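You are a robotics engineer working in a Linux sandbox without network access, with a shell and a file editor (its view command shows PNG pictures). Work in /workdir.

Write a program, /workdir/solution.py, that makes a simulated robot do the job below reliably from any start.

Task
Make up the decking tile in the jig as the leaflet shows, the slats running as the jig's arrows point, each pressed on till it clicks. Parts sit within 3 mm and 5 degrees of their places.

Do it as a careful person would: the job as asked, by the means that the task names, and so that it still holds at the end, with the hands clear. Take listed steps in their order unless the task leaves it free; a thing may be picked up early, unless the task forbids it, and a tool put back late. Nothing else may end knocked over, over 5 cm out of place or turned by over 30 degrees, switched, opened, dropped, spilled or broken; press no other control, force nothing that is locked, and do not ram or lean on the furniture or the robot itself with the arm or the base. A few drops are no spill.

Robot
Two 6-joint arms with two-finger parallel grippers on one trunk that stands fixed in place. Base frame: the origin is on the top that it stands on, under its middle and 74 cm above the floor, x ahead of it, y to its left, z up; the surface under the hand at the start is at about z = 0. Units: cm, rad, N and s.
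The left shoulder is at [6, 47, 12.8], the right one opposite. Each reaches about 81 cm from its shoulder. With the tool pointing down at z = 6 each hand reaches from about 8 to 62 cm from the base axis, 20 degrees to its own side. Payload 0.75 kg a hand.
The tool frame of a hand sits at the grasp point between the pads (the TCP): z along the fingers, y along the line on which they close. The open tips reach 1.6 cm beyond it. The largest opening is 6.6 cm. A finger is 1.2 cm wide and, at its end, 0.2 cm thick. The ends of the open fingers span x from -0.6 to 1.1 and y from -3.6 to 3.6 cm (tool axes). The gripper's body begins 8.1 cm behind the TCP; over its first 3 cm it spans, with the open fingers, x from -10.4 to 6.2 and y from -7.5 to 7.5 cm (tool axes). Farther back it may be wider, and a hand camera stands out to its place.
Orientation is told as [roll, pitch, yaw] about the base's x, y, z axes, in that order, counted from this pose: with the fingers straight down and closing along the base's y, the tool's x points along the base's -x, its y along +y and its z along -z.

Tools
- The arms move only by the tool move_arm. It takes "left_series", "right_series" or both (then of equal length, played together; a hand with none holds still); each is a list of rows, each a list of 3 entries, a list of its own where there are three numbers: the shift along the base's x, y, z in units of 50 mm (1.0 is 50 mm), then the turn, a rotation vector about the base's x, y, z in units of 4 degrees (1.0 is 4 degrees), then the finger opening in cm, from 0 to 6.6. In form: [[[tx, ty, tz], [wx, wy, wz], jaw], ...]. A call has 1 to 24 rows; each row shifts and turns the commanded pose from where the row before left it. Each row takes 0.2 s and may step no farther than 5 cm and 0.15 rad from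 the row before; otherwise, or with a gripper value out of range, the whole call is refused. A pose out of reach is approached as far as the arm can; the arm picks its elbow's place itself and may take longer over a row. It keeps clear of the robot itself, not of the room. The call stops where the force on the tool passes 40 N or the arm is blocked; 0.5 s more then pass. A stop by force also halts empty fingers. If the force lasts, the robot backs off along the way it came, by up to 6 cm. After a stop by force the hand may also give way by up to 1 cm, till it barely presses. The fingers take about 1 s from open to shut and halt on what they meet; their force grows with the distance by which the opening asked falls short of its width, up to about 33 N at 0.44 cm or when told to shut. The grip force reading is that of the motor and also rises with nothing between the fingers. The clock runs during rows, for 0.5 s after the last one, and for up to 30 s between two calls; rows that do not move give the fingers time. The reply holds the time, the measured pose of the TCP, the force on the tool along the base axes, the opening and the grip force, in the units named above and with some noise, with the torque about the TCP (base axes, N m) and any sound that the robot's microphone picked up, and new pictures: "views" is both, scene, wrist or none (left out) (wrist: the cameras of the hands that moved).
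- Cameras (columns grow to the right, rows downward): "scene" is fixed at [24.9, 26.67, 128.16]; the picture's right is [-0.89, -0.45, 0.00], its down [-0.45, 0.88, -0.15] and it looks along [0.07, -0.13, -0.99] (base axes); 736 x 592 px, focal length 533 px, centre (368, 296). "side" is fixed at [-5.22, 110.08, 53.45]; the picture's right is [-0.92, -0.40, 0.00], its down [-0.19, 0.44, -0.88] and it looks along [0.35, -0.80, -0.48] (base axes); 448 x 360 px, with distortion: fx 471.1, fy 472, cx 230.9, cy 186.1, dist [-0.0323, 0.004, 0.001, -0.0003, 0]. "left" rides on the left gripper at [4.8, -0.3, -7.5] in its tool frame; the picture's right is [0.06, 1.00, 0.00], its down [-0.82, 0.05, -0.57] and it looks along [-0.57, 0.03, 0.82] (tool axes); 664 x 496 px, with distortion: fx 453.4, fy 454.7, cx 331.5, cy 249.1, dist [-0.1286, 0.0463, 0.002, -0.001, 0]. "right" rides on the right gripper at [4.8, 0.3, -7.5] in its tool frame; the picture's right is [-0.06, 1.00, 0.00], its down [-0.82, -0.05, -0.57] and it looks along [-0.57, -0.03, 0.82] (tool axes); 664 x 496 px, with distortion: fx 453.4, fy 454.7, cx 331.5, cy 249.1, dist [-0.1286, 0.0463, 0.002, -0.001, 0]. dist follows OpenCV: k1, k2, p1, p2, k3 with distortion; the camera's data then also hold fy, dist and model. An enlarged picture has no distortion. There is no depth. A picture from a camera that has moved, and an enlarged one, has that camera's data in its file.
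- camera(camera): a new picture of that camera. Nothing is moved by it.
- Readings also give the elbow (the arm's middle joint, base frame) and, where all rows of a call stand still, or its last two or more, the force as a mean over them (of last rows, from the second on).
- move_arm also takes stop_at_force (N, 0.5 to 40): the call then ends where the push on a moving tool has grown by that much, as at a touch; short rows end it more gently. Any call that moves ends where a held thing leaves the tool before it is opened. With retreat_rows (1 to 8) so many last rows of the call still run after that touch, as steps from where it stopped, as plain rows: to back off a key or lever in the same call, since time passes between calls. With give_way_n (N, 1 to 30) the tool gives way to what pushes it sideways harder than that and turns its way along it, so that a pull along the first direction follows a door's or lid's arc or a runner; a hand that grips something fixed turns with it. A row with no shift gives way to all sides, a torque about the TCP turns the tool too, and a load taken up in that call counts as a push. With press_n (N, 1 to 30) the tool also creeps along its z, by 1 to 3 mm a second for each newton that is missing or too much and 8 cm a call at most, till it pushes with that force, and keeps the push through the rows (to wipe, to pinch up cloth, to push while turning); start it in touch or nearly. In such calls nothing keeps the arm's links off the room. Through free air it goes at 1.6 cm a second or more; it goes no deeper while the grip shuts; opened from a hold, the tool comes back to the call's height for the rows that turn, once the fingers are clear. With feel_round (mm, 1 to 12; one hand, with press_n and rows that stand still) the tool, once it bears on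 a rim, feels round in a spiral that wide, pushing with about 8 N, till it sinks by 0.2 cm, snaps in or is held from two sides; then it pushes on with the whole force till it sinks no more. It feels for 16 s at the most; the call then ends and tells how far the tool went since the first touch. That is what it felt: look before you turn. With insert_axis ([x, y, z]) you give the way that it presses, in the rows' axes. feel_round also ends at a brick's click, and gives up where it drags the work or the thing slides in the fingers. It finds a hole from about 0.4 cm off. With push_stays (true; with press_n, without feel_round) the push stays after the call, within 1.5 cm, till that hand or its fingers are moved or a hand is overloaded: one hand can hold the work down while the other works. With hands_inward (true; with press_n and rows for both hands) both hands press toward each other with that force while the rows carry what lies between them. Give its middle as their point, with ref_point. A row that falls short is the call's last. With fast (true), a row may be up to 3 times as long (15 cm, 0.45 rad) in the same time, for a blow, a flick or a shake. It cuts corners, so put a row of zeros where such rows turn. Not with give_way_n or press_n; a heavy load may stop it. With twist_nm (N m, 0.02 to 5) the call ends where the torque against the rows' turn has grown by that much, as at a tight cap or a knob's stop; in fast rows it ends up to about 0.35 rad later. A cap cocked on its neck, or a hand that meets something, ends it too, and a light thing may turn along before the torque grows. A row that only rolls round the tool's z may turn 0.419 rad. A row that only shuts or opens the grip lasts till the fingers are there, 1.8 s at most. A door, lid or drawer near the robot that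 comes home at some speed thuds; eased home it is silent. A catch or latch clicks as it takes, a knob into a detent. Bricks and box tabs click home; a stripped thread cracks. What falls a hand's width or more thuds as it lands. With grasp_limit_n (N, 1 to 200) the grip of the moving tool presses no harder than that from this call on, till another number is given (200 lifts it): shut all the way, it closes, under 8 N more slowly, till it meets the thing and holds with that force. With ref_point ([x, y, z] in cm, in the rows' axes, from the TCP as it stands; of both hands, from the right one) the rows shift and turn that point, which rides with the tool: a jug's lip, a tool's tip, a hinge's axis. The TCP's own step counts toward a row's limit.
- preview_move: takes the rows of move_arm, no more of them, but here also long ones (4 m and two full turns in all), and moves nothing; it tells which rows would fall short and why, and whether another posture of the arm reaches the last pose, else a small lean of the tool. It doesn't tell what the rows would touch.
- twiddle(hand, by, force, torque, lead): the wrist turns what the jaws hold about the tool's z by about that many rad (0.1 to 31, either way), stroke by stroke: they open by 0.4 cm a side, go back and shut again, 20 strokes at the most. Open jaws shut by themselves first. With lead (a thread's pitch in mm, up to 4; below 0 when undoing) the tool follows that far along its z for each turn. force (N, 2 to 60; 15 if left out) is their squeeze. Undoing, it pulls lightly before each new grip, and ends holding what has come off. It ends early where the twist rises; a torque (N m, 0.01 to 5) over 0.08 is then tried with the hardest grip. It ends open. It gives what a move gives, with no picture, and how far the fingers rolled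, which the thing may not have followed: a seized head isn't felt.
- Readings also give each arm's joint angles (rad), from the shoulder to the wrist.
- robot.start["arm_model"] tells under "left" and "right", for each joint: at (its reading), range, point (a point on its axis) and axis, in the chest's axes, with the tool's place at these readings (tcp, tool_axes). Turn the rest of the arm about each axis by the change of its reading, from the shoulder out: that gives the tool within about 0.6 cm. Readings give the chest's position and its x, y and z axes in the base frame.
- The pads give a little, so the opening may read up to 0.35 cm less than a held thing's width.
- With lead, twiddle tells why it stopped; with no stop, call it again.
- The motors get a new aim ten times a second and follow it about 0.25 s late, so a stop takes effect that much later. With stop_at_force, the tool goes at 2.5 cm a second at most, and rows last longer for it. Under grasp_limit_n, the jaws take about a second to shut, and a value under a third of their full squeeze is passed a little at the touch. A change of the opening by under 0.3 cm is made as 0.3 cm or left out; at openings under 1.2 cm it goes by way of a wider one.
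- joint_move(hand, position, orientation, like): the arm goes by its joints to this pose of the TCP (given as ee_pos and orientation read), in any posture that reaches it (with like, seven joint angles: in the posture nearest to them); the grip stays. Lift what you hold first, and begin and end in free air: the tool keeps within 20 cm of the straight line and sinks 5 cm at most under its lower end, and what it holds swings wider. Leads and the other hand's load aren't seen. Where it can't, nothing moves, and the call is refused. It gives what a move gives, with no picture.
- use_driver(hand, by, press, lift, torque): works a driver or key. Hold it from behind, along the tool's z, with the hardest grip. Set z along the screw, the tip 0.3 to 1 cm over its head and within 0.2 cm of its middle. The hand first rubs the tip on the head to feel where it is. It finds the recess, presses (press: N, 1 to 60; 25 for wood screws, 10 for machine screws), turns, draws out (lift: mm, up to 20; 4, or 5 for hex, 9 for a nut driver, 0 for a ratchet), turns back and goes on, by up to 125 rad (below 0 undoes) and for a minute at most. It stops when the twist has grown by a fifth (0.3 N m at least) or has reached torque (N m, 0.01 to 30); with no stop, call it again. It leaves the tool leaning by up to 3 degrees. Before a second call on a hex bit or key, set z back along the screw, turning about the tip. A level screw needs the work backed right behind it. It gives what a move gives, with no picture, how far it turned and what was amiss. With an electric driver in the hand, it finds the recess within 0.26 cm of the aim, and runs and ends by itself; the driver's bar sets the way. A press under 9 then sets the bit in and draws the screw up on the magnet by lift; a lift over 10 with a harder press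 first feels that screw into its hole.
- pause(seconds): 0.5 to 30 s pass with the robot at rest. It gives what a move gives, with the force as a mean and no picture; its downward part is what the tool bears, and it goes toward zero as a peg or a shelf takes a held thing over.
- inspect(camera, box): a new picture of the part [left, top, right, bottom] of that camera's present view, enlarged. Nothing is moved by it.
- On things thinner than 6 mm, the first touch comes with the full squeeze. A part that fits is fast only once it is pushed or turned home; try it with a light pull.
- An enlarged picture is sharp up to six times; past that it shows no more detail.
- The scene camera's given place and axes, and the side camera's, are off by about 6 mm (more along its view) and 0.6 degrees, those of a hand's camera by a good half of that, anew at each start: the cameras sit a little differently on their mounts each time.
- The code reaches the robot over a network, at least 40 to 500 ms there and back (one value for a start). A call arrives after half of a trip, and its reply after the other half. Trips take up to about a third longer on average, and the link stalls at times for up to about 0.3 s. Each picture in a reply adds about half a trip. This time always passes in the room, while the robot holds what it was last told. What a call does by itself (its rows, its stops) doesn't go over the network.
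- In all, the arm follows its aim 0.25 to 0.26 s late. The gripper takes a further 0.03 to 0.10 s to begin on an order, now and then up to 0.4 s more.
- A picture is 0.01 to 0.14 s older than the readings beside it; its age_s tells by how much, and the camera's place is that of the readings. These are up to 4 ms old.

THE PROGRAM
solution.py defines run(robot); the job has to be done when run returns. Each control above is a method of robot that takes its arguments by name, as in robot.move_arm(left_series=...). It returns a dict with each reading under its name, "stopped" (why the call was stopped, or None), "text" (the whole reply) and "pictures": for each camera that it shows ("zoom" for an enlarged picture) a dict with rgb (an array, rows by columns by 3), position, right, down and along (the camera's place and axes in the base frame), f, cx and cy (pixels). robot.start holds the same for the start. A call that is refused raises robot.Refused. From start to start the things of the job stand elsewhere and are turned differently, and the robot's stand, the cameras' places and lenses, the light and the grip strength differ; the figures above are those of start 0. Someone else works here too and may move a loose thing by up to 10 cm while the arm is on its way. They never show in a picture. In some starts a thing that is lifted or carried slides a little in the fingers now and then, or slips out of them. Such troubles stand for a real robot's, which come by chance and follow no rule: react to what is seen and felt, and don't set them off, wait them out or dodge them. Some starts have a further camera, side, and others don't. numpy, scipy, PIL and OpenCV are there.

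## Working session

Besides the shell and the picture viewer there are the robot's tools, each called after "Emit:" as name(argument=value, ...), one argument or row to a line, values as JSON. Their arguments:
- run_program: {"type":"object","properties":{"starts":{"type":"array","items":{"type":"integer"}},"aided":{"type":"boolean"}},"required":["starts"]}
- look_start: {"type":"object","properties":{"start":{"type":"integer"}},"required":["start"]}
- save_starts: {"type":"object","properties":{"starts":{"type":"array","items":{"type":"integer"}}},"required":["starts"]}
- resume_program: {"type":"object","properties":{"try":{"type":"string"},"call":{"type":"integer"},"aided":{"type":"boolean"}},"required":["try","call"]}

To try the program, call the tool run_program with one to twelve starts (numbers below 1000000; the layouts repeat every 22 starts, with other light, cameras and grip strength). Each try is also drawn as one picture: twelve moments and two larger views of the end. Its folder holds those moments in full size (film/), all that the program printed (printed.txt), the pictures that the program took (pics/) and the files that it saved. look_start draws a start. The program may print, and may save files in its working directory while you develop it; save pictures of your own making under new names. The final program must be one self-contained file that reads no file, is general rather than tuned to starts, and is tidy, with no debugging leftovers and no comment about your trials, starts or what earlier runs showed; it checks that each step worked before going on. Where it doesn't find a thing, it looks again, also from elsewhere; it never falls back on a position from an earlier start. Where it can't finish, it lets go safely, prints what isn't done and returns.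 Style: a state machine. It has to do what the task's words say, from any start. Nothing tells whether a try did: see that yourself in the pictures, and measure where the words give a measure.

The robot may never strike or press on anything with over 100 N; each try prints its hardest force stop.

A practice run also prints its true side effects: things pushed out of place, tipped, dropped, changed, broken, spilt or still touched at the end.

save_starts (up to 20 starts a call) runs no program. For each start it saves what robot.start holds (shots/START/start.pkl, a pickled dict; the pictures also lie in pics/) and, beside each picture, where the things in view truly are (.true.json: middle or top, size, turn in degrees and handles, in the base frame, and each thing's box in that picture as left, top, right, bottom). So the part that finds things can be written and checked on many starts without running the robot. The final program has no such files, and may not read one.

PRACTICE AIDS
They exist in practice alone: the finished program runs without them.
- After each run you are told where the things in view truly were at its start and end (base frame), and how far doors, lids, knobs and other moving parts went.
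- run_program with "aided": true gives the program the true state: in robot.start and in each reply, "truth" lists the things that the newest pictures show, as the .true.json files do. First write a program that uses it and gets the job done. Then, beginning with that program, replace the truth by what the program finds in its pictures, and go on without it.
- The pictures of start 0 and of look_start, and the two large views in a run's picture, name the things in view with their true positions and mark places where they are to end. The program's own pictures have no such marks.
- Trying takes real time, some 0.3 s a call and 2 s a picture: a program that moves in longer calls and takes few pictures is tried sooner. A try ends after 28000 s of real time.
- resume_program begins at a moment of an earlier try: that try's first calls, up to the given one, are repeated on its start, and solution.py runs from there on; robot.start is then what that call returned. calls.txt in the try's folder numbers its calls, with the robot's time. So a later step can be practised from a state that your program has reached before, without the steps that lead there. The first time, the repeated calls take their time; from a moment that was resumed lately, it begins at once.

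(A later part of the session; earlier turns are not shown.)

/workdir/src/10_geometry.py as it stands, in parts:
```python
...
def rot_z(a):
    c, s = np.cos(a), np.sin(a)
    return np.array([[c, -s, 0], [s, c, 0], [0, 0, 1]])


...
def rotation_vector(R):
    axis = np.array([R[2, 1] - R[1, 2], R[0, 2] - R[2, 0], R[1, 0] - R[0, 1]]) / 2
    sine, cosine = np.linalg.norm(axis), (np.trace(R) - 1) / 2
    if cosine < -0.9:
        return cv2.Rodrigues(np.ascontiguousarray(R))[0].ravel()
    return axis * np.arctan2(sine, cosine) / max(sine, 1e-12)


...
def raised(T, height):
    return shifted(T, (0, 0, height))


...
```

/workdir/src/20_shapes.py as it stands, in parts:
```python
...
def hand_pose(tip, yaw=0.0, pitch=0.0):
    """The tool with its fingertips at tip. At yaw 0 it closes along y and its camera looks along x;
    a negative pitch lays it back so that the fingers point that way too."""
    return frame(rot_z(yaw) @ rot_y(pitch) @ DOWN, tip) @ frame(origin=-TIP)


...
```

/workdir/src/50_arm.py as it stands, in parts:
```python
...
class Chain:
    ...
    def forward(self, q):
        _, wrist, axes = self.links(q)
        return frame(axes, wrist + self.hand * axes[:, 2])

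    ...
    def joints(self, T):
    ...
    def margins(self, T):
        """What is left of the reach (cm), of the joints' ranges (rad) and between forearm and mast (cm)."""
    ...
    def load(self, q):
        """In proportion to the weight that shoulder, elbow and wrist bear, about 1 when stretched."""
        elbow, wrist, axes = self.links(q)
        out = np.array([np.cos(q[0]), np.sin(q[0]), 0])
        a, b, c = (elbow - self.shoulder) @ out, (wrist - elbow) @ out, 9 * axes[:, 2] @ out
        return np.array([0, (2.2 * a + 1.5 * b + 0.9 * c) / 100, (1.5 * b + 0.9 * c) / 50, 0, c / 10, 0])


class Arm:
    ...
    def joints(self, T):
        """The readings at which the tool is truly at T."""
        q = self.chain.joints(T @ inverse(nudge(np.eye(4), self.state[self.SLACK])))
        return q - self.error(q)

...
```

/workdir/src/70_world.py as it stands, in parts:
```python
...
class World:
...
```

```bash
cd /workdir; cat src/60_planner.py src/70_world.py dev/hooks.py dev/lib.py dev/ov.py
```

```text
# ---------------------------------------------------------------- planning

class Terrain:
    """Height maps of what stands on the table: exact, with a tight margin, and with a wide one.

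    Tall things get the wide margin in both.
    """

    CELL, CORNER, SIZE = 0.25, np.array([-30.0, -95.0]), np.array([500, 760])

    def __init__(self, shoulders, low, tall, margin):
        self.exact, high = self.draw(low), self.draw(tall)
        posts = [((0, 0), 3, 4.8), ((0, 0), 99, 2.6)]  # the mast, then the arms' bases
        for shoulder in shoulders:
            posts += [(shoulder[:2], 1.5, 10), (shoulder[:2], 18, 6.5)]
        for centre, height, radius in posts:
            cv2.circle(high, self.cell(np.array(centre))[::-1].tolist(), int(radius / self.CELL), height, -1)
        high = self.widen(high, margin)
        self.tight = np.maximum(self.widen(self.exact, self.CELL), high)
        self.wide = np.maximum(self.widen(self.exact, margin), high)

    def cell(self, points):
        return np.clip(((points[..., :2] - self.CORNER) / self.CELL + 0.5).astype(int), 0, self.SIZE - 1)

    def widen(self, heights, margin):
        size = 2 * round(margin / self.CELL) + 1
        return cv2.dilate(heights, cv2.getStructuringElement(cv2.MORPH_ELLIPSE, (size, size)))

    def draw(self, bodies):
        heights = np.zeros(self.SIZE, 'f4')
        for body in bodies:
            outline, solids = apply(body.pose, body.shape.points), body.solids().astype('f4')
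            (i0, j0), (i1, j1) = self.cell(outline.min(0) - 2), self.cell(outline.max(0) + 2)
            xy = (np.mgrid[i0:i1, j0:j1].transpose(1, 2, 0) * self.CELL + self.CORNER).astype('f4')
            for planes in solids:
                slope = np.where(np.abs(planes[:, 2]) < 1e-6, 1e-6, planes[:, 2])
                z = (planes[:, 3] - xy @ planes[:, :2].T) / slope
                top, bottom = z[..., slope > 0].min(-1), z[..., slope < 0].max(-1)
                heights[i0:i1, j0:j1] = np.maximum(heights[i0:i1, j0:j1], np.where(top > bottom, top, 0))
        return heights

    def height(self, layer, points):
        cells = self.cell(points)
        return layer[cells[..., 0], cells[..., 1]]

    def gap(self, layer, poses, hull):
        """For each pose, the least height of the hull's points over the layer."""
        points = apply_each(poses, hull)
        return (points[..., 2] - self.height(layer, points)).min(-1)

    def strain(self, arm, tools, lift, opening=None):
        """The cost of each pose of the tool, with room to lift it; infinite where it can't be had.

        The fingers are minded if their opening is given.
        """
        reach, play, mast = np.minimum(arm.chain.margins(tools), arm.chain.margins(raised(tools, lift)))
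        cost = penalty(reach - 0.7, 4.5) + 0.5 * penalty(play - 0.1, 0.25) + 0.5 * penalty(mast, 3)
        free = np.isfinite(cost)
        poses = tools[free]
        crowding = (0.5 * penalty(self.gap(self.tight, poses, BODY_HULL) - 0.3, 1.5)
                    + 0.3 * (self.gap(self.wide, poses, BODY_HULL) < 0))
        if opening is not None:
            crowding += np.where(self.gap(self.tight, poses, finger_hull(opening - 0.6)) < -0.05, np.inf, 0)
            crowding += 0.6 * (self.gap(self.tight, poses, finger_hull(opening + 0.3)) < -0.05)
        cost[free] += crowding
        return cost

    def route(self, arm, target, hull):
        """Readings that take the tool to the target, low over what is in the way; None if there is no way."""
        chain = arm.chain

        def describe(T):
            x, y, _ = chain.wrist(T)
            waist, yaw = np.arctan2(y, x), heading(T @ frame(DOWN))
            tilt = rotation_vector(rot_z(-yaw) @ T[:3, :3] @ DOWN)
            return np.r_[waist, np.hypot(x, y), apply(T, TIP)[2], wrap(yaw - waist), tilt]

        def compose(waist, radius, height, yaw, *tilt):
            R = rot_z(waist + yaw) @ rotation(tilt) @ DOWN
            x, y, _ = chain.shoulder + radius * rot_z(waist)[:, 0] + chain.hand * R[:, 2]
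            return frame(R, (x, y, height - R[2] @ TIP))

        start, end = describe(arm.tool()), describe(target)
        change = np.abs(end - start)
        length = np.hypot(change[0] * max(start[1], end[1]), change[1]) + 12 * change[3:].sum()
        t = np.linspace(0, 1, int(length / 3) + 3)
        distance = np.abs(t - t[:, None]) * max(length, 3)
        best, least = None, np.inf
        for (early, late), tuck, arch in itertools.product(((0, 1), (0, 0.5), (0.5, 1)), (0, 4, 10, 20), (0, 8)):
            turn = np.clip((t - early) / (late - early), 0, 1)
            way = start + (end - start) * np.c_[t, t, t, turn, turn, turn, turn]
            way[:, 1:3] += np.sin(np.pi * t)[:, None] * (-tuck, arch)
            poses = np.array([compose(*station) for station in way])
            need = np.maximum(1.2 - self.gap(self.wide, poses, hull), 0)
            need[[0, -1]] = np.maximum(-self.gap(self.tight, poses[[0, -1]], hull), 0).clip(0, 2)
            lift = (need - 0.7 * distance).max(1)
            poses[:, 2, 3] += lift
            reach, play, mast = np.array(chain.margins(poses))[:, 1:-1].min(1)
            cost = (0.02 * tuck + 0.1 * arch + 0.05 * (late - early < 1) + 0.1 * lift.max()
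                    + penalty(reach - 0.4, 1.5) + penalty(play - 0.04, 0.2) + penalty(mast, 2))
            if cost < least:
                best, least = poses, cost
        return None if best is None else [arm.joints(T) for T in (*best, target)]

    def viewpoints(self, arm, point, distances):
        """The poses of the tool from which its camera looks at the point, the easiest first."""
        tools = []
        for yaw, pitch, distance in itertools.product(np.arange(16) * np.pi / 8, (-0.35, 0, 0.3), distances):
            camera = hand_pose((0, 0, 0), yaw, pitch) @ arm.seat
            tools.append(shifted(camera, point - distance * camera[:3, 2] - camera[:3, 3]) @ inverse(arm.seat))
        tools = np.array(tools)
        cost = self.strain(arm, tools, 2) + penalty(self.gap(self.wide, tools, finger_hull(FULL_OPEN)) - 4, 2)
        order = np.argsort(cost)
        return list(tools[order[cost[order] < 1]])


class Planner:
    """How parts of one kind get to their places, if need be by way of free spots on the table."""

    LIFT = 2.6

    def __init__(self, terrain, arms, kind, goals, surcharges):
        """surcharges: for each goal and arm, an extra cost from earlier failures."""
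        self.terrain, self.arms, self.kind = terrain, arms, kind
        self.goals, self.surcharges = np.array(goals), np.array(surcharges)
        yaws = np.arange(0, 2 * np.pi / kind.shape.symmetry - 0.01, np.pi / 8)
        spots = np.tile(np.array([level(0, 0, 0, yaw) for yaw in yaws]), (24, 37, 1, 1, 1))
        spots[..., :2, 3] = np.mgrid[5:65:2.5, -45:46:2.5].transpose(1, 2, 0)[:, :, None]
        spots = spots.reshape(-1, 4, 4)
        self.spots = spots[terrain.gap(terrain.wide, spots, kind.underside) > -0.1]
        at_spots = np.array([self.on_table(arm, self.spots, kind.grips).min(1) + kind.awkward for arm in arms])
        at_goals = np.array([self.in_jig(arm, kind.grips).min(1) + 3 * kind.awkward for arm in arms])
        self.holding = at_goals.min(1)  # for each arm and grip, the cost of getting a held part home
        for _ in range(2):
            self.from_spots = 1 + (at_spots + self.holding[:, None]).min((0, 2))
            self.holding = np.minimum(self.holding, (1.5 * at_spots + self.from_spots[:, None]).min(1, initial=np.inf))

    def tools(self, poses, grips):
        """The tool's poses, by pose of the part, turn of its symmetry, and grip."""
        return poses[:, None, None] @ self.kind.turns[:, None] @ grips

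    def on_table(self, arm, poses, grips, fingers=True):
        return self.terrain.strain(arm, self.tools(poses, grips), self.LIFT, self.kind.opening if fingers else None)

    def in_jig(self, arm, grips):
        cost = self.terrain.strain(arm, self.tools(self.goals, grips), self.kind.hover)
        return 2 * cost + self.surcharges[:, self.arms.index(arm), None, None]

    def pick(self, pose, surcharge=0.0, fingers=True):
        """The best way to take up a part at this pose: (cost, arm, turn, number of the grip)."""
        cost = np.array([self.on_table(arm, pose[None], self.kind.grips, fingers)[0] for arm in self.arms])
        cost = cost + self.kind.awkward + (self.holding + surcharge)[:, None]
        side, turn, grip = np.unravel_index(cost.argmin(), cost.shape)
        return cost.min(), self.arms[side], self.kind.turns[turn], grip

    def deliver(self, arm, grip, origin, awkward):
        """Where a part that is held so goes next, the best first: (number of the goal or None, pose)."""
        in_jig = self.in_jig(arm, grip[None])[..., 0] + 3 * awkward
        on_table = 1.5 * (self.on_table(arm, self.spots, grip[None])[..., 0] + awkward)
        poses = np.concatenate([self.goals, self.spots])[:, None] @ self.kind.turns
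        cost = np.concatenate([in_jig, on_table + np.minimum(self.from_spots, 50)[:, None]])
        cost += 0.002 * np.linalg.norm(poses[..., :2, 3] - origin[:2, 3], axis=-1) - 0.03 * poses[..., :2, 0] @ origin[:2, 0]
        best = np.unravel_index(np.argsort(cost, None)[:12], cost.shape)
        return [(i if i < len(self.goals) else None, poses[i, j]) for i, j in zip(*best) if np.isfinite(cost[i, j])]

# ---------------------------------------------------------------- what is known of the table

TABLE = (-8, 88, -78, 78)
FIXED = np.zeros((6, 6))
FLAT = spread(0.5, 0.02, 0.002, 0.05)  # doubt about a part that lies on the table
PERCHED = spread(0.7, 0.8, 0.12, 0.07)  # and about one that lies on something else


class Part(Body):
    """Its status is 'lost', 'loose', 'held', 'seated' (in the jig) or 'clicked' (one with its mat)."""

    def __init__(self, belief, kind):
        super().__init__(belief, kind.shape, np.eye(4), FIXED)
        self.kind, self.status, self.perched = kind, 'lost', False
        self.surcharge = np.zeros((2, len(kind.grips)))  # for each arm and grip, from failures

    def lies(self, pose, perched):
        self.status, self.perched = 'loose', perched
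        self.put(pose, FIXED)

    def lose(self):
        self.status = 'lost'
        self.put(self.pose, FIXED)

    def coincides(self, pose, distance):
        turn = wrap(heading(pose) - heading(self.pose), 2 * np.pi / self.kind.shape.symmetry)
        return apart(pose, self.pose) < distance and abs(turn) < 0.2


class Place:
    """Where a part belongs, on the jig or on a mat."""

    def __init__(self, kind, base, offset):
        self.kind, self.base, self.offset = kind, base, offset
        self.surcharge = np.zeros(2)  # for each arm, from failures

    @property
    def pose(self):
        return self.base.pose @ self.offset


class World:
    def __init__(self, robot):
        self.robot, self.belief = robot, Belief()
        self.arms = [Arm(robot, side, self.belief) for side in ('left', 'right')]
        self.camera = FixedCamera(self.belief, None, View(robot.start['pictures']['scene']).given_pose, FIXED)
        self.jig = Body(self.belief, jig_shape(), np.eye(4), FIXED)
        self.leaflet = Body(self.belief, leaflet_shape(), np.eye(4), FIXED)
        self.fixtures = []  # the jig and the leaflet, once they are found
        self.parts = [Part(self.belief, kind) for kind in KINDS for _ in range(kind.count)]
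        self.places = []  # those still to be filled

    def having(self, *status):
        return [part for part in self.parts if part.status in status]

    def standing(self):
        return self.fixtures + self.having('loose', 'seated')

    def terrain(self, margin=1.5, without=()):
        low = [body for body in self.standing() if body is not self.leaflet and body not in without]
        tall = [body for body in self.fixtures if body is self.leaflet]
        return Terrain([arm.chain.shoulder for arm in self.arms], low, tall, margin)

    def scene(self):
        return View(self.robot.camera(camera='scene')['pictures']['scene'])

    def fit(self, view, eye, bodies, least=0.6, seek=True):
        """Fit the bodies to the view. Returns how well they were found, or 0 with nothing changed."""
        saved = self.belief.save()
        others = [body for body in self.standing() + self.having('held')
                  if body not in bodies and (apart(body.pose, bodies[0].pose) < 30 or body is self.leaflet)]
        share = fit(view, eye, bodies, others, seek)
        if share >= least:
            return share
        self.belief.restore(saved)
        return 0.0

    def refit(self, view, eye, body, pose, doubt, least=0.6, seek=True):
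        """Fit one body afresh from this guess, and hold it fixed there."""
        body.put(pose, doubt)
        share = self.fit(view, eye, [body], least, seek)
        body.put(body.pose, FIXED)
        return share

    def find_fixture(self, view, eye, body, height, area, yaws=None):
        """Find the jig or the leaflet."""
        before = body.pose
        for _, pose in view.outlines(eye.camera(), body.shape, area, height, 0.6, yaws)[:3]:
            if self.refit(view, eye, body, pose, FLAT, 0.5):
                self.fixtures += [] if body in self.fixtures else [body]
                return True
        body.put(before, FIXED)
        return False

    def find_leaflet(self, view):
        if self.leaflet not in self.fixtures or not self.refit(view, self.camera, self.leaflet, self.leaflet.pose, FLAT, 0.5):
            self.find_fixture(view, self.camera, self.leaflet, 0, (30, 85, -45, 45), np.radians(np.arange(-40, 41, 2.5)))

    def read_arrows(self, view, eye):
        """For each quarter of the jig the heading of its arrow, or None if one of them isn't clear."""
        brightness, arrows = np.log(view.rgb.mean(2) + 6), {}
        along, across = np.r_[-2.4:-0.8:0.2, 1:2.5:0.2], np.arange(-0.3, 0.31, 0.1)
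        for i, j in CORNERS:
            lines = []
            for yaw in (0, np.pi / 2):
                camera = inverse(self.jig.pose @ level(i * ARROW_CENTRE, j * ARROW_CENTRE, 0, yaw)) @ eye.camera()
                lines.append(view.ground(brightness, camera, along, across, 0).min(1).mean())
            if not abs(lines[0] - lines[1]) > 0.15:
                return None
            arrows[i, j] = np.argmin(lines) * np.pi / 2
        return arrows

    def lay_out(self, arrows):
        self.jig.shape = jig_shape(arrows)
        self.places = [Place(JOINER, self.jig, level(0, 0, -POCKET_DEPTH))]
        self.places += [Place(MAT, self.jig, level(i * MAT_CENTRE, j * MAT_CENTRE, 0, yaw))
                        for (i, j), yaw in arrows.items()]

    def fill(self, place, part):
        self.places.remove(place)
        if place.base is self.jig:
            part.status = 'seated'
            part.put(place.pose, spread(0.06, 0.005, 0.001, 0.006))
        else:
            part.status = 'clicked'
            part.put(place.pose, FIXED)
            place.base.shape = place.base.shape.joined(part.shape, place.offset)
        if part.kind is MAT:
            self.places += [Place(DARK if row else PALE, part, level(0, row * SLAT_PITCH, SLAT_SEAT))
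                            for row in (-1, 0, 1)]

    def confirm(self, view):
        """Check in the scene picture that the parts on the table are still where they were."""
        for part in self.having('loose'):
            if not part.perched and not self.refit(view, self.camera, part, part.pose, FLAT / 4, 0.65, False):
                part.lose()

    def discover(self, view, eye, area, cell=0.4):
        """Look in this view for the parts that are lost."""
        camera = eye.camera()
        if self.leaflet in self.fixtures:
            view.masks = np.concatenate([view.masks, move_solids(inverse(camera), self.leaflet.solids())])
        kinds = [kind for kind in KINDS if any(part.kind is kind for part in self.having('lost'))]
        candidates = [(score, kind, pose) for kind in kinds
                      for score, pose in view.outlines(camera, kind.shape, area, 0, cell)[:30] if score > 0.45]
        terrain = self.terrain()
        for _, kind, pose in sorted(candidates, key=lambda candidate: -candidate[0]):
            lost = [part for part in self.having('lost') if part.kind is kind]
            if not lost or any(other.kind is kind and other.coincides(along_sight(camera, pose, other.pose[2, 3]), 3)
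                               for other in self.having('loose', 'seated', 'clicked')):
                continue
            part = min(lost, key=lambda part: apart(part.pose, pose))
            support = terrain.height(terrain.exact, apply(pose, kind.shape.probes[:, 0]))
            perched = np.mean(support > 0.2) > 0.1
            guess = along_sight(camera, pose, np.percentile(support, 70)) if perched else pose
            share, pose = max(((self.refit(view, eye, part, guess @ level(0, 0, 0, turn), FLAT, 0.65), part.pose)
                               for turn in ((0, np.pi / 2) if kind is MAT else (0,))), key=lambda trial: trial[0])
            if share:
                part.lies(pose, perched)


def along_sight(camera, pose, height):
    """The pose, slid along the camera's line of sight to this height."""
    sight = camera[:3, 3] - pose[:3, 3]
    return shifted(pose, sight * (height - pose[2, 3]) / sight[2])
"""development wrapper: logs to log.txt, overlays ovNNN.jpg, checkpoints ckCALL.pkl (before SURVEY/PLAN)"""
import lib, traceback
from lib import *
LOG=open('log.txt','w'); N={'ov':0}
def log(*a): print(*a,file=LOG,flush=True)
class Rec:
    def __init__(s,robot,n=0): s._r=robot; s.n=n; s.start=robot.start; s.Refused=robot.Refused; s.last={}
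    def __getattr__(s,name):
        f=getattr(s._r,name)
        def call(**k):
            r=f(**k); s.n+=1; s.last=r
            odd=[l for l in r.get('text','').splitlines() if l.startswith('heard') or 'reach' in l]
            if odd or r.get('stopped'): log('    #%d'%s.n,r.get('stopped') or '',*odd)
            return r
        return call
def name(w,b): return b.kind.name.split()[0]+str(w.parts.index(b)) if b in w.parts else 'jig' if b is w.jig else 'leaf' if b is w.leaflet else 'fing'
_fit=lib.fit
def fit_(view,eye,bodies,others,seek):
    w=N['job'].world; T0=inverse(eye.camera())@bodies[0].pose
    r=_fit(view,eye,bodies,others,seek); d=mm(difference(T0,inverse(eye.camera())@bodies[0].pose))
    if eye is not w.camera or r<.65:
        N['ov']+=1; cv2.imwrite('ov%03d.jpg'%N['ov'],overlay(view,eye,bodies,others)[...,::-1])
        log('    ov%d #%d'%(N['ov'],w.robot.n),'scene' if eye is w.camera else '',name(w,bodies[0]),'' if seek else 'tight','%.2f'%r,fmt(d))
    return r
lib.fit=fit_
_settle=Arm.settle
def settle(s,T,part,tol,*a):
    n=s.robot.n; m=_settle(s,T,part,tol,*a); log('    settle %.1f in %d'%(m,s.robot.n-n),fmt(mm(difference(T,s.tool()@part)))); return m
Arm.settle=settle
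_grip=Arm.grip
def grip(s,o,**k):
    j=N['job']
    if j.part is not None and j.part.status=='held' and o>0: log('    release at',fmt(mm(difference(j.goal(),j.part.pose))),'F',s.reply[s.side+'_wrist_force'],'held',s.opening)
    r=_grip(s,o,**k); log('    grip',o,'->',s.opening); return r
Arm.grip=grip
def pitch(G): return round(np.degrees(np.arccos(-G[2,2])))*(1 if G[2,0]>0 else -1)
def run(robot,resume=None,stop=None,first=None):
    R=Rec(robot); t0=time.time()
    if resume: job,state,R.n=load_state(R,resume); state=State[first or state]
    else: job,state=Job(R),State.FIND_JIG
    N['job']=job; w=job.world
    while state is not State.DONE:
        if state in (State.SURVEY,State.PLAN):
            for a in w.arms: a.reply={**a.reply,'pictures':{}}
            save_state(R,(job,state.name,R.n),'ck%d%s.pkl'%(R.n,state.name[0]))
            if stop and stop(job,state): break
        log(state.name,'#%d t=%d'%(R.n,time.time()-t0))
        before=state
        try: state=job.step(state)
        except Exception: log(traceback.format_exc()); raise
        if before is State.CALIBRATE: log('  jig',show(w.jig.pose),*['\n  '+a.side+fmt(a.state[:12]*1e3)+fmt(mm(a.state[18:])) for a in w.arms])
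        if before is State.SURVEY and w.having('lost'): log('  LOST',[name(w,p) for p in w.having('lost')])
        if before is State.PLAN and state is State.APPROACH:
            G=job.part.kind.grips[job.number]; log('  ==',name(w,job.part),fmt(show(job.part.pose)),job.arm.side,'pitch',pitch(G),'off',fmt(apply(G,TIP)),'PERCHED' if job.part.perched else '')
        if before is State.GRIP and state is State.CARRY: log('    in hand',fmt(mm(difference(inverse(job.part.kind.grips[job.number]),job.part.state@job.turn))))
        if before is State.CARRY and state is not State.SURVEY: log('    to',fmt(show(job.goal())))
        if before is State.CHECK: log('    lies',fmt(mm(difference(job.goal(),job.part.pose))))
        if (before.name,state.name) in {('APPROACH','SURVEY'),('GRIP','SURVEY'),('CARRY','SURVEY'),('SEAT','SURVEY'),('CHECK','PLAN'),('PRESS','PLAN')} or state.name in ('SEARCH','DRAG') or (before.name in('CHECK','SET_DOWN') and job.part.status=='lost'):
            log('  !!',before.name,'->',state.name); print('!!',before.name,state.name,R.n)
    print('moves',job.moves,'calls',R.n,'real',int(time.time()-t0))
import glob,sys,pickle,time,os
for _f in sorted(glob.glob('/workdir/src/*.py')): exec(compile(open(_f).read(),_f,'exec'))
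np.set_printoptions(precision=2,suppress=True,linewidth=200)
def overlay(view,eye,bodies,others=(),g=.65):
    im=(255*(view.rgb/255.)**g).astype('u1'); e=Edges(view,eye,list(bodies),list(others))
    if len(e.pixels):
        pl,st=view.steps_across(e.pixels,e.normals,8); _,m=nearest_steps(pl,st,np.zeros(len(pl)),1.2)
        for u,k in zip(e.pixels,m): cv2.circle(im,(int(u[0]*8),int(u[1]*8)),8,(0,255,0) if k>.25 else (255,0,255),-1,cv2.LINE_AA,3)
    return im
def montage(ims,nc,sc,name='/workdir/tmp/a.png'):
    ims=[cv2.resize(i,(int(664*sc),int(496*sc)),interpolation=cv2.INTER_AREA) for i in ims]
    while len(ims)%nc: ims.append(ims[0]*0)
    cv2.imwrite(name,np.vstack([np.hstack(ims[k:k+nc]) for k in range(0,len(ims),nc)])[...,::-1])
ARROWS={(1,1):0,(-1,-1):0,(1,-1):np.pi/2,(-1,1):np.pi/2}
def mm(d): return np.round(np.r_[d[:3]*10,np.degrees(d[3:])],1)
def show(T): return np.round(np.r_[T[:3,3],np.degrees([heading(T),lean(T)])],2)
def fmt(a): return '['+' '.join('%g'%x for x in np.round(a,1)+0.)+']'
def save_state(robot,obj,name):
    class P(pickle.Pickler):
        def persistent_id(s,o):
            if o is robot: return 'robot'
            if isinstance(o,Kind): return o.name
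            if isinstance(o,Planner): return 'planner'
    with open(name,'wb') as f: P(f).dump(obj)
def load_state(robot,name):
    class U(pickle.Unpickler):
        def persistent_load(s,i): return {'robot':robot,'planner':None,**{k.name:k for k in KINDS}}[i]
    return U(open(name,'rb')).load()
import sys,glob,cv2,numpy as np
import os; os.system("rm -f /workdir/tmp/a.png")
run=glob.glob('/workdir/runs/%s*'%sys.argv[1])[0]; ks=sys.argv[2].split(','); nc=int(sys.argv[3]) if len(sys.argv)>3 else 3; sc=float(sys.argv[4]) if len(sys.argv)>4 else .7
ims=[]
for k in ks:
    f=glob.glob('%s/ov%03d.*'%(run,int(k)))[0] if k.isdigit() else glob.glob('%s/pics/%03d_*png'%(run,int(k[1:])))[0]
    im=cv2.imread(f)
    if not k.isdigit(): im=(255*(im/255.)**.65).astype('u1')
    im=cv2.resize(im,(int(664*sc),int(496*sc)),interpolation=cv2.INTER_AREA); cv2.putText(im,k,(5,20),0,.6,(0,255,255),2); ims.append(im)
while len(ims)%nc: ims.append(ims[0]*0)
cv2.imwrite('/workdir/tmp/a.png',np.vstack([np.hstack(ims[k:k+nc]) for k in range(0,len(ims),nc)]))
```

```bash
cd /workdir; python dev/ov.py 016 68,69,70,71,72,76 3 0.85
```

```text
(no output)
```

View /workdir/tmp/a.png

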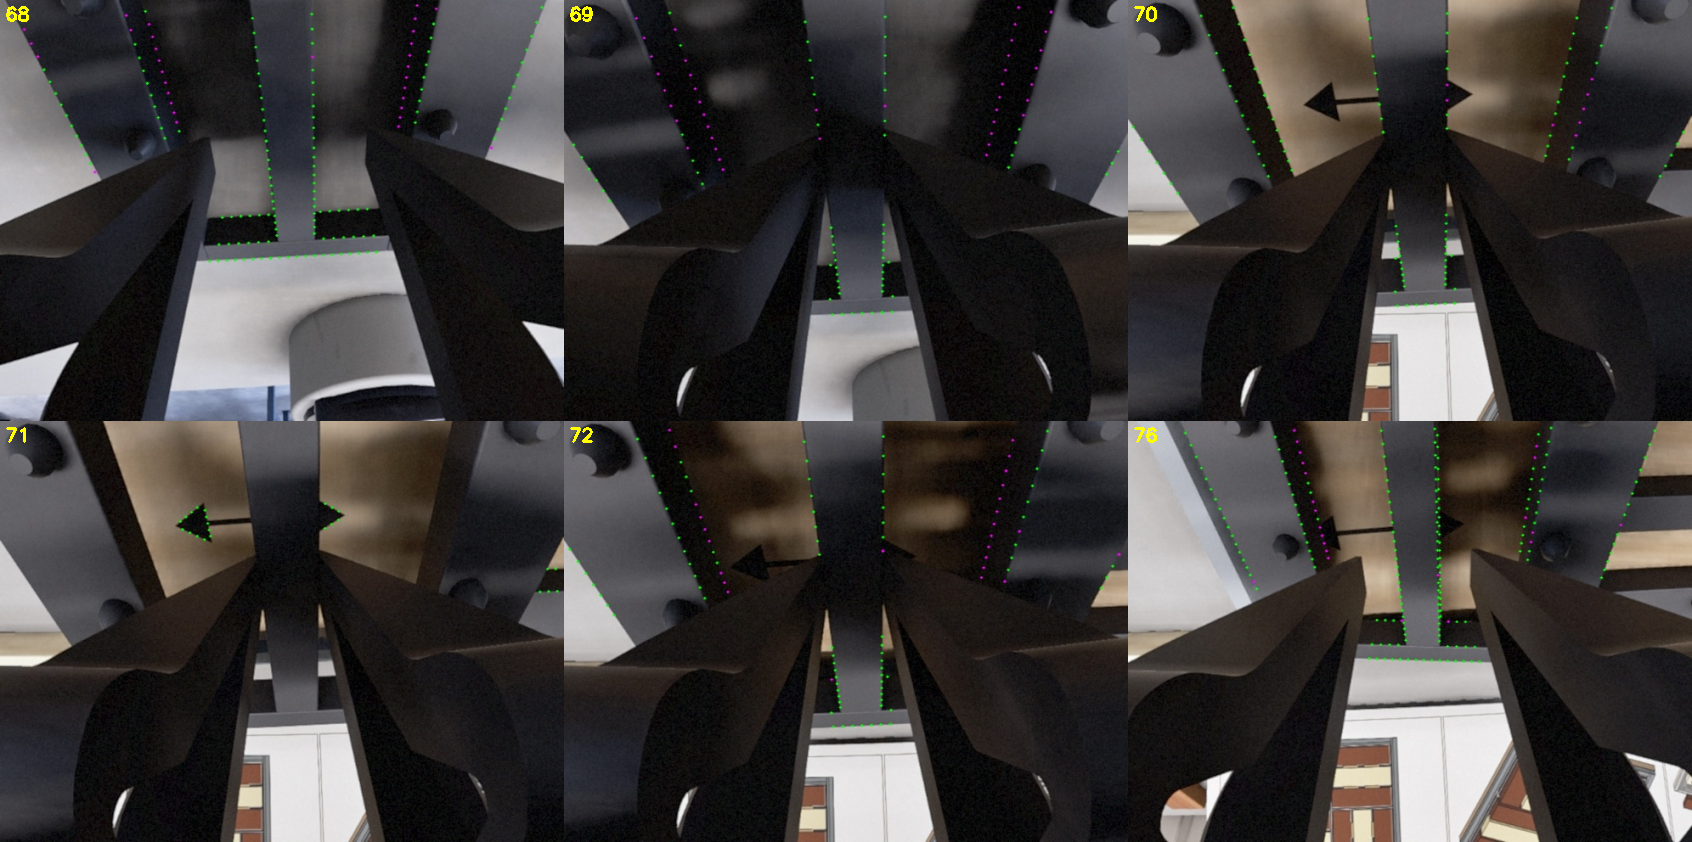

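```bash
cd /workdir; ls runs/016_start2 | grep -v '^ov\|^ck'; ls runs/016_start2/film; cat runs/016_start2/printed.txt | tail -30; sed -n 135,160p runs/016_start2/calls.txt | cut -c1-200; cat dev/expl.py; ls tmp
```

```text
calls.txt
film
film.png
log.txt
pics
printed.txt
solution.py
00_0s.png
01_30s.png
02_65s.png
03_92s.png
04_122s.png
05_145s.png
06_198s.png
07_237s.png
08_292s.png
09_350s.png
10_442s.png
11_519s.png
!! APPROACH SURVEY 159
!! CHECK PLAN 181
moves 7 calls 181 real 414
135 397.9 s move_arm
136 399.5 s move_arm
137 403.8 s move_arm
138 405.3 s move_arm
139 406.8 s move_arm
140 408.4 s move_arm
141 409.9 s move_arm
142 411.4 s move_arm
143 413.0 s move_arm
144 414.3 s move_arm
145 415.6 s move_arm
146 417.2 s move_arm
147 418.5 s move_arm
148 419.8 s move_arm
149 424.5 s move_arm
150 426.8 s move_arm
151 428.5 s move_arm
152 429.7 s move_arm
153 435.4 s move_arm
154 440.9 s move_arm
155 442.0 s move_arm
156 442.4 s camera
157 446.4 s move_arm
158 452.1 s move_arm
159 457.0 s move_arm
160 459.4 s move_arm
import pickle,numpy as np
from kin import *
class Ex:
    def __init__(s,robot):
        s.robot=robot; s.r=robot.start; s.log=[]
        s.cmd={h:tf(DOWN,np.array(s.r[h+'_ee_pos'])+[0,0,.6]) for h in SH}
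        s.jaw={h:6.6 for h in SH}
    def go(s,h,T,jaw=None,step=3.5,tag='',hold=0,**k):
        if jaw is not None: s.jaw[h]=jaw
        q0,q1=ik(h,s.cmd[h]),ik(h,T)
        assert abs(q1[5])<3.03,q1
        n=1
        while True:
            Ts=[fk(h,q0+(q1-q0)*i/n) for i in range(n+1)]
            st=[(b[:3,3]-a[:3,3],rv(b[:3,:3]@a[:3,:3].T)) for a,b in zip(Ts,Ts[1:])]
            if all(np.linalg.norm(d)<step and np.linalg.norm(w)<.145 for d,w in st): break
            n+=1
        rows=[[list(d/5),list(np.degrees(w)/4),s.jaw[h]] for d,w in st]+[[[0,0,0],[0,0,0],s.jaw[h]]]*hold
        while len(rows)>24:
            s.robot.move_arm(**{h+'_series':rows[:24]}); rows=rows[24:]
        s.r=s.robot.move_arm(**{h+'_series':rows},**k); s.cmd[h]=T.copy()
        s.log.append(dict(h=h,cmd=T.copy(),r=s.r,tag=tag))
        if s.r['stopped']: print('STOP',tag,s.r['stopped'])
        for k in s.r:
            if 'reach' in k: print(tag,k,s.r[k])
        return s.r
    def cam(s,c,tag=''):
        r=s.robot.camera(camera=c); s.log.append(dict(h=c,r=r,tag=tag,cmd=None)); return r
    def save(s): pickle.dump(s.log,open('log.pkl','wb'))
D.pkl
a.png
an1.py
an2.py
b.png
base.py
cal.py
cal2.py
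col.py
d2.py
det.py
fing.py
lag.py
leaf.py
m0.png
m12.png
m16.png
m4.png
m8.png
mont.py
p1.txt
p2.txt
plan.py
show.py
side.py
stats.py
t1.py
top.png
true0.pkl
```

View /workdir/start0/pics/000_side.png

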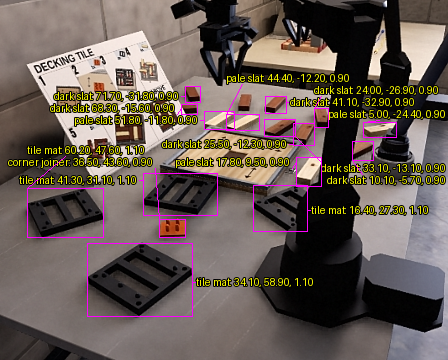

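View /workdir/runs/016_start2/film.png

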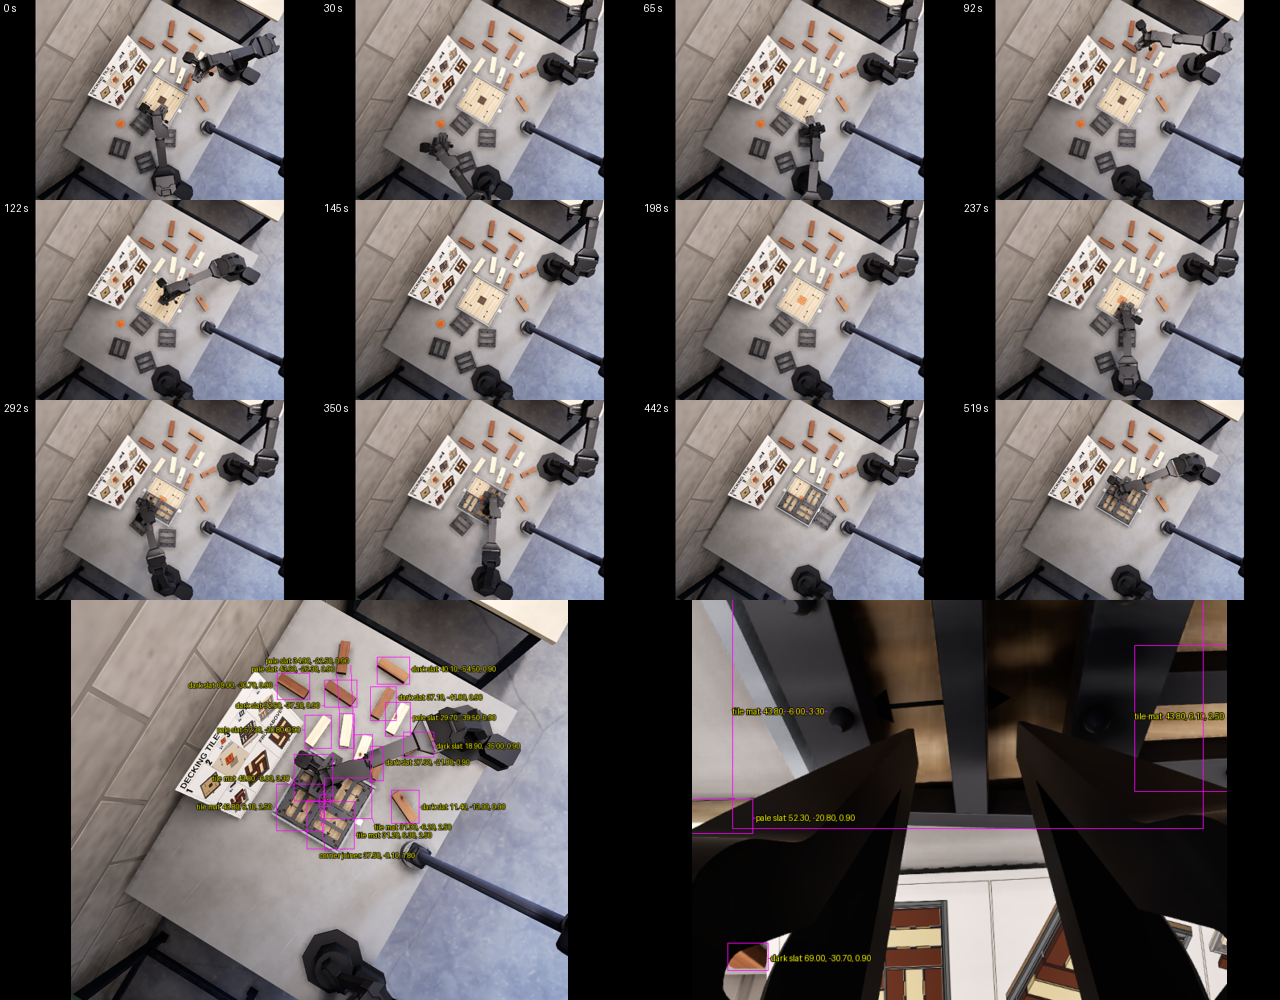

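```bash
cd /workdir; ls runs; grep -l "meet the robot" runs/*/printed.txt runs/*/*.pkl 2>/dev/null | head; python - <<'E'
import pickle
s=pickle.load(open('shots/2/start.pkl','rb'))
print(s['arm_model']['left']); print(s.keys())
E
```

```text
002_start0
004_start0
005_start0
006_start0
007_start0
008_start0
009_start0
010_start0
011_start0
012_start0
013_start0
013_start1
013_start2
014_start10
014_start11
014_start3
014_start4
014_start5
014_start6
014_start7
014_start8
014_start9
015_start12
015_start13
015_start14
015_start15
015_start16
015_start17
015_start18
015_start19
016_start2
runs/005_start0/log.pkl
runs/016_start2/ck103P.pkl
runs/016_start2/ck123S.pkl
runs/016_start2/ck128P.pkl
runs/016_start2/ck151S.pkl
runs/016_start2/ck156P.pkl
runs/016_start2/ck159S.pkl
runs/016_start2/ck164P.pkl
runs/016_start2/ck181P.pkl
runs/016_start2/ck36S.pkl
{'at': [0.92485, 0.37106, 0.0, 1.10148, 0.00035, 1.68477, 0.91752], 'range': [[-3.05433, 3.05433], [-1.81514, 1.22173], [0.0, 0.0], [0.03491, 3.10669], [-3.05433, 3.05433], [-1.8326, 2.19911], [-3.05433, 3.05433]], 'point': [[6.0, 47.0, -4.8], [6.0, 47.0, 0.0], [6.0, 47.0, 0.0], [15.89, 33.88, 25.8], [27.87, 17.99, 27.76], [33.86, 10.04, 28.74], [33.76, 10.17, 18.27]], 'axis': [[0.0, 0.0, -1.0], [0.7985, 0.602, 0.0], [0.0, 0.0, 0.0], [0.7985, 0.602, 0.0], [-0.5991, 0.7947, -0.098], [0.7985, 0.6019, -0.0003], [0.0098, -0.0124, 0.9999]], 'slides': [False, False, False, False, False, False, False], 'tcp': [33.67, 10.29, 8.77], 'tool_axes': [[-0.9999, 0.0065, 0.0091], [0.0066, 0.9999, 0.0124], [-0.009, 0.0124, -0.9999]]}
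dict_keys(['stopped', 'text', 'time_s', 'left_ee_pos', 'left_orientation', 'left_wrist_force', 'left_ft_torque', 'left_grip_width', 'left_finger_force', 'left_joint angles', 'left_elbow', 'right_ee_pos', 'right_orientation', 'right_wrist_force', 'right_ft_torque', 'right_grip_width', 'right_finger_force', 'right_joint angles', 'right_elbow', 'chest position', 'chest axes', 'pictures', 'arm_model'])
```

```bash
cd /workdir; cat > dev/prev.py <<'E'
import lib
from lib import *
def run(robot):
    w=World(robot); out=[]; rng=np.random.default_rng(0)
    arm=w.arms[0]; ch=arm.chain
    def test(T,tag):
        q0,q1=arm.q,ch.joints(T); rows=[]; A=ch.forward(q0)
        mid=ch.joints(raised(T,0))
        for t in np.linspace(0,1,13)[1:]:
            B=ch.forward(q0+(q1-q0)*t); rows.append([list((B[:3,3]-A[:3,3])/5),list(np.degrees(rotation_vector(B[:3,:3]@A[:3,:3].T))/4),6.6]); A=B
        r=robot.preview_move(left_series=rows); out.append((tag,T,q1,r['text']))
    for waist in (-90,-45,0,40,70,100):
        for rad in (14,18,22,26,30):
            for z in (3,12,22,32):
                a=np.radians(waist); test(hand_pose((*(ch.shoulder+rad*rot_z(a)[:,0])[:2],z),a),('own',waist,rad,z))
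    n=0
    while n<200:
        r,a=rng.uniform(8,26),rng.uniform(-.5,1.7); T=hand_pose((r*np.cos(a),r*np.sin(a),rng.uniform(0,8)),rng.uniform(-np.pi,np.pi),rng.uniform(-.5,.35))
        m=ch.margins(T)
        if m[0]>1 and m[1]>.1: test(T,('mast',)); n+=1
    pickle.dump(out,open('prev.pkl','wb'))
E
cat > solution.py <<'E'
import sys; sys.path.insert(0,'/workdir/dev')
from prev import run
E
```

```text
(no output)
```

Emit:
run_program(
  starts=[2],
)

```text
start 2: the program ran to its end; ended at 122 s after 320 calls; force stops 0; side effects: none; picture: runs/017_start2/film.png
truly, at the start (base frame, cm): corner joiner middle [54.7, 29.7, 0.9], turned 150.0 degrees; tile mat middle [25.2, 43.9, 1.1], turned -38.0 degrees; tile mat middle [20.7, 21.3, 1.1], turned -62.0 degrees; tile mat middle [41.4, 22.2, 1.1], turned -101.0 degrees; tile mat middle [46.1, 44.8, 1.1], turned 13.0 degrees; dark slat middle [11.4, -13.0, 0.9], turned -26.0 degrees; pale slat middle [29.7, -39.5, 0.9], turned -89.0 degrees; dark slat middle [37.1, -41.8, 0.9], turned -90.0 degrees; dark slat middle [69.0, -30.7, 0.9], turned 177.0 degrees; pale slat middle [52.3, -20.8, 0.9], turned 86.0 degrees; dark slat middle [18.9, -35.0, 0.9], turned -120.0 degrees; dark slat middle [27.6, -21.8, 0.9], turned -84.0 degrees; pale slat middle [43.6, -26.3, 0.9], turned -68.0 degrees; dark slat middle [40.1, -54.5, 0.9], turned -4.0 degrees; dark slat middle [52.6, -37.2, 0.9], turned -5.0 degrees; pale slat middle [34.9, -22.5, 0.9], turned -80.0 degrees
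truly, at the end (base frame, cm): corner joiner middle [54.7, 29.7, 0.9], turned 150.0 degrees; tile mat middle [25.2, 43.9, 1.1], turned -38.0 degrees; tile mat middle [20.7, 21.3, 1.1], turned -62.0 degrees; tile mat middle [41.4, 22.2, 1.1], turned -101.0 degrees; tile mat middle [46.1, 44.8, 1.1], turned 13.0 degrees; dark slat middle [11.4, -13.0, 0.9], turned -26.0 degrees; pale slat middle [29.7, -39.5, 0.9], turned -89.0 degrees; dark slat middle [37.1, -41.8, 0.9], turned -90.0 degrees; dark slat middle [69.0, -30.7, 0.9], turned 177.0 degrees; pale slat middle [52.3, -20.8, 0.9], turned 86.0 degrees; dark slat middle [18.9, -35.0, 0.9], turned -120.0 degrees; dark slat middle [27.6, -21.8, 0.9], turned -84.0 degrees; pale slat middle [43.6, -26.3, 0.9], turned -68.0 degrees; dark slat middle [40.1, -54.5, 0.9], turned -4.0 degrees; dark slat middle [52.6, -37.2, 0.9], turned -5.0 degrees; pale slat middle [34.9, -22.5, 0.9], turned -80.0 degrees
```

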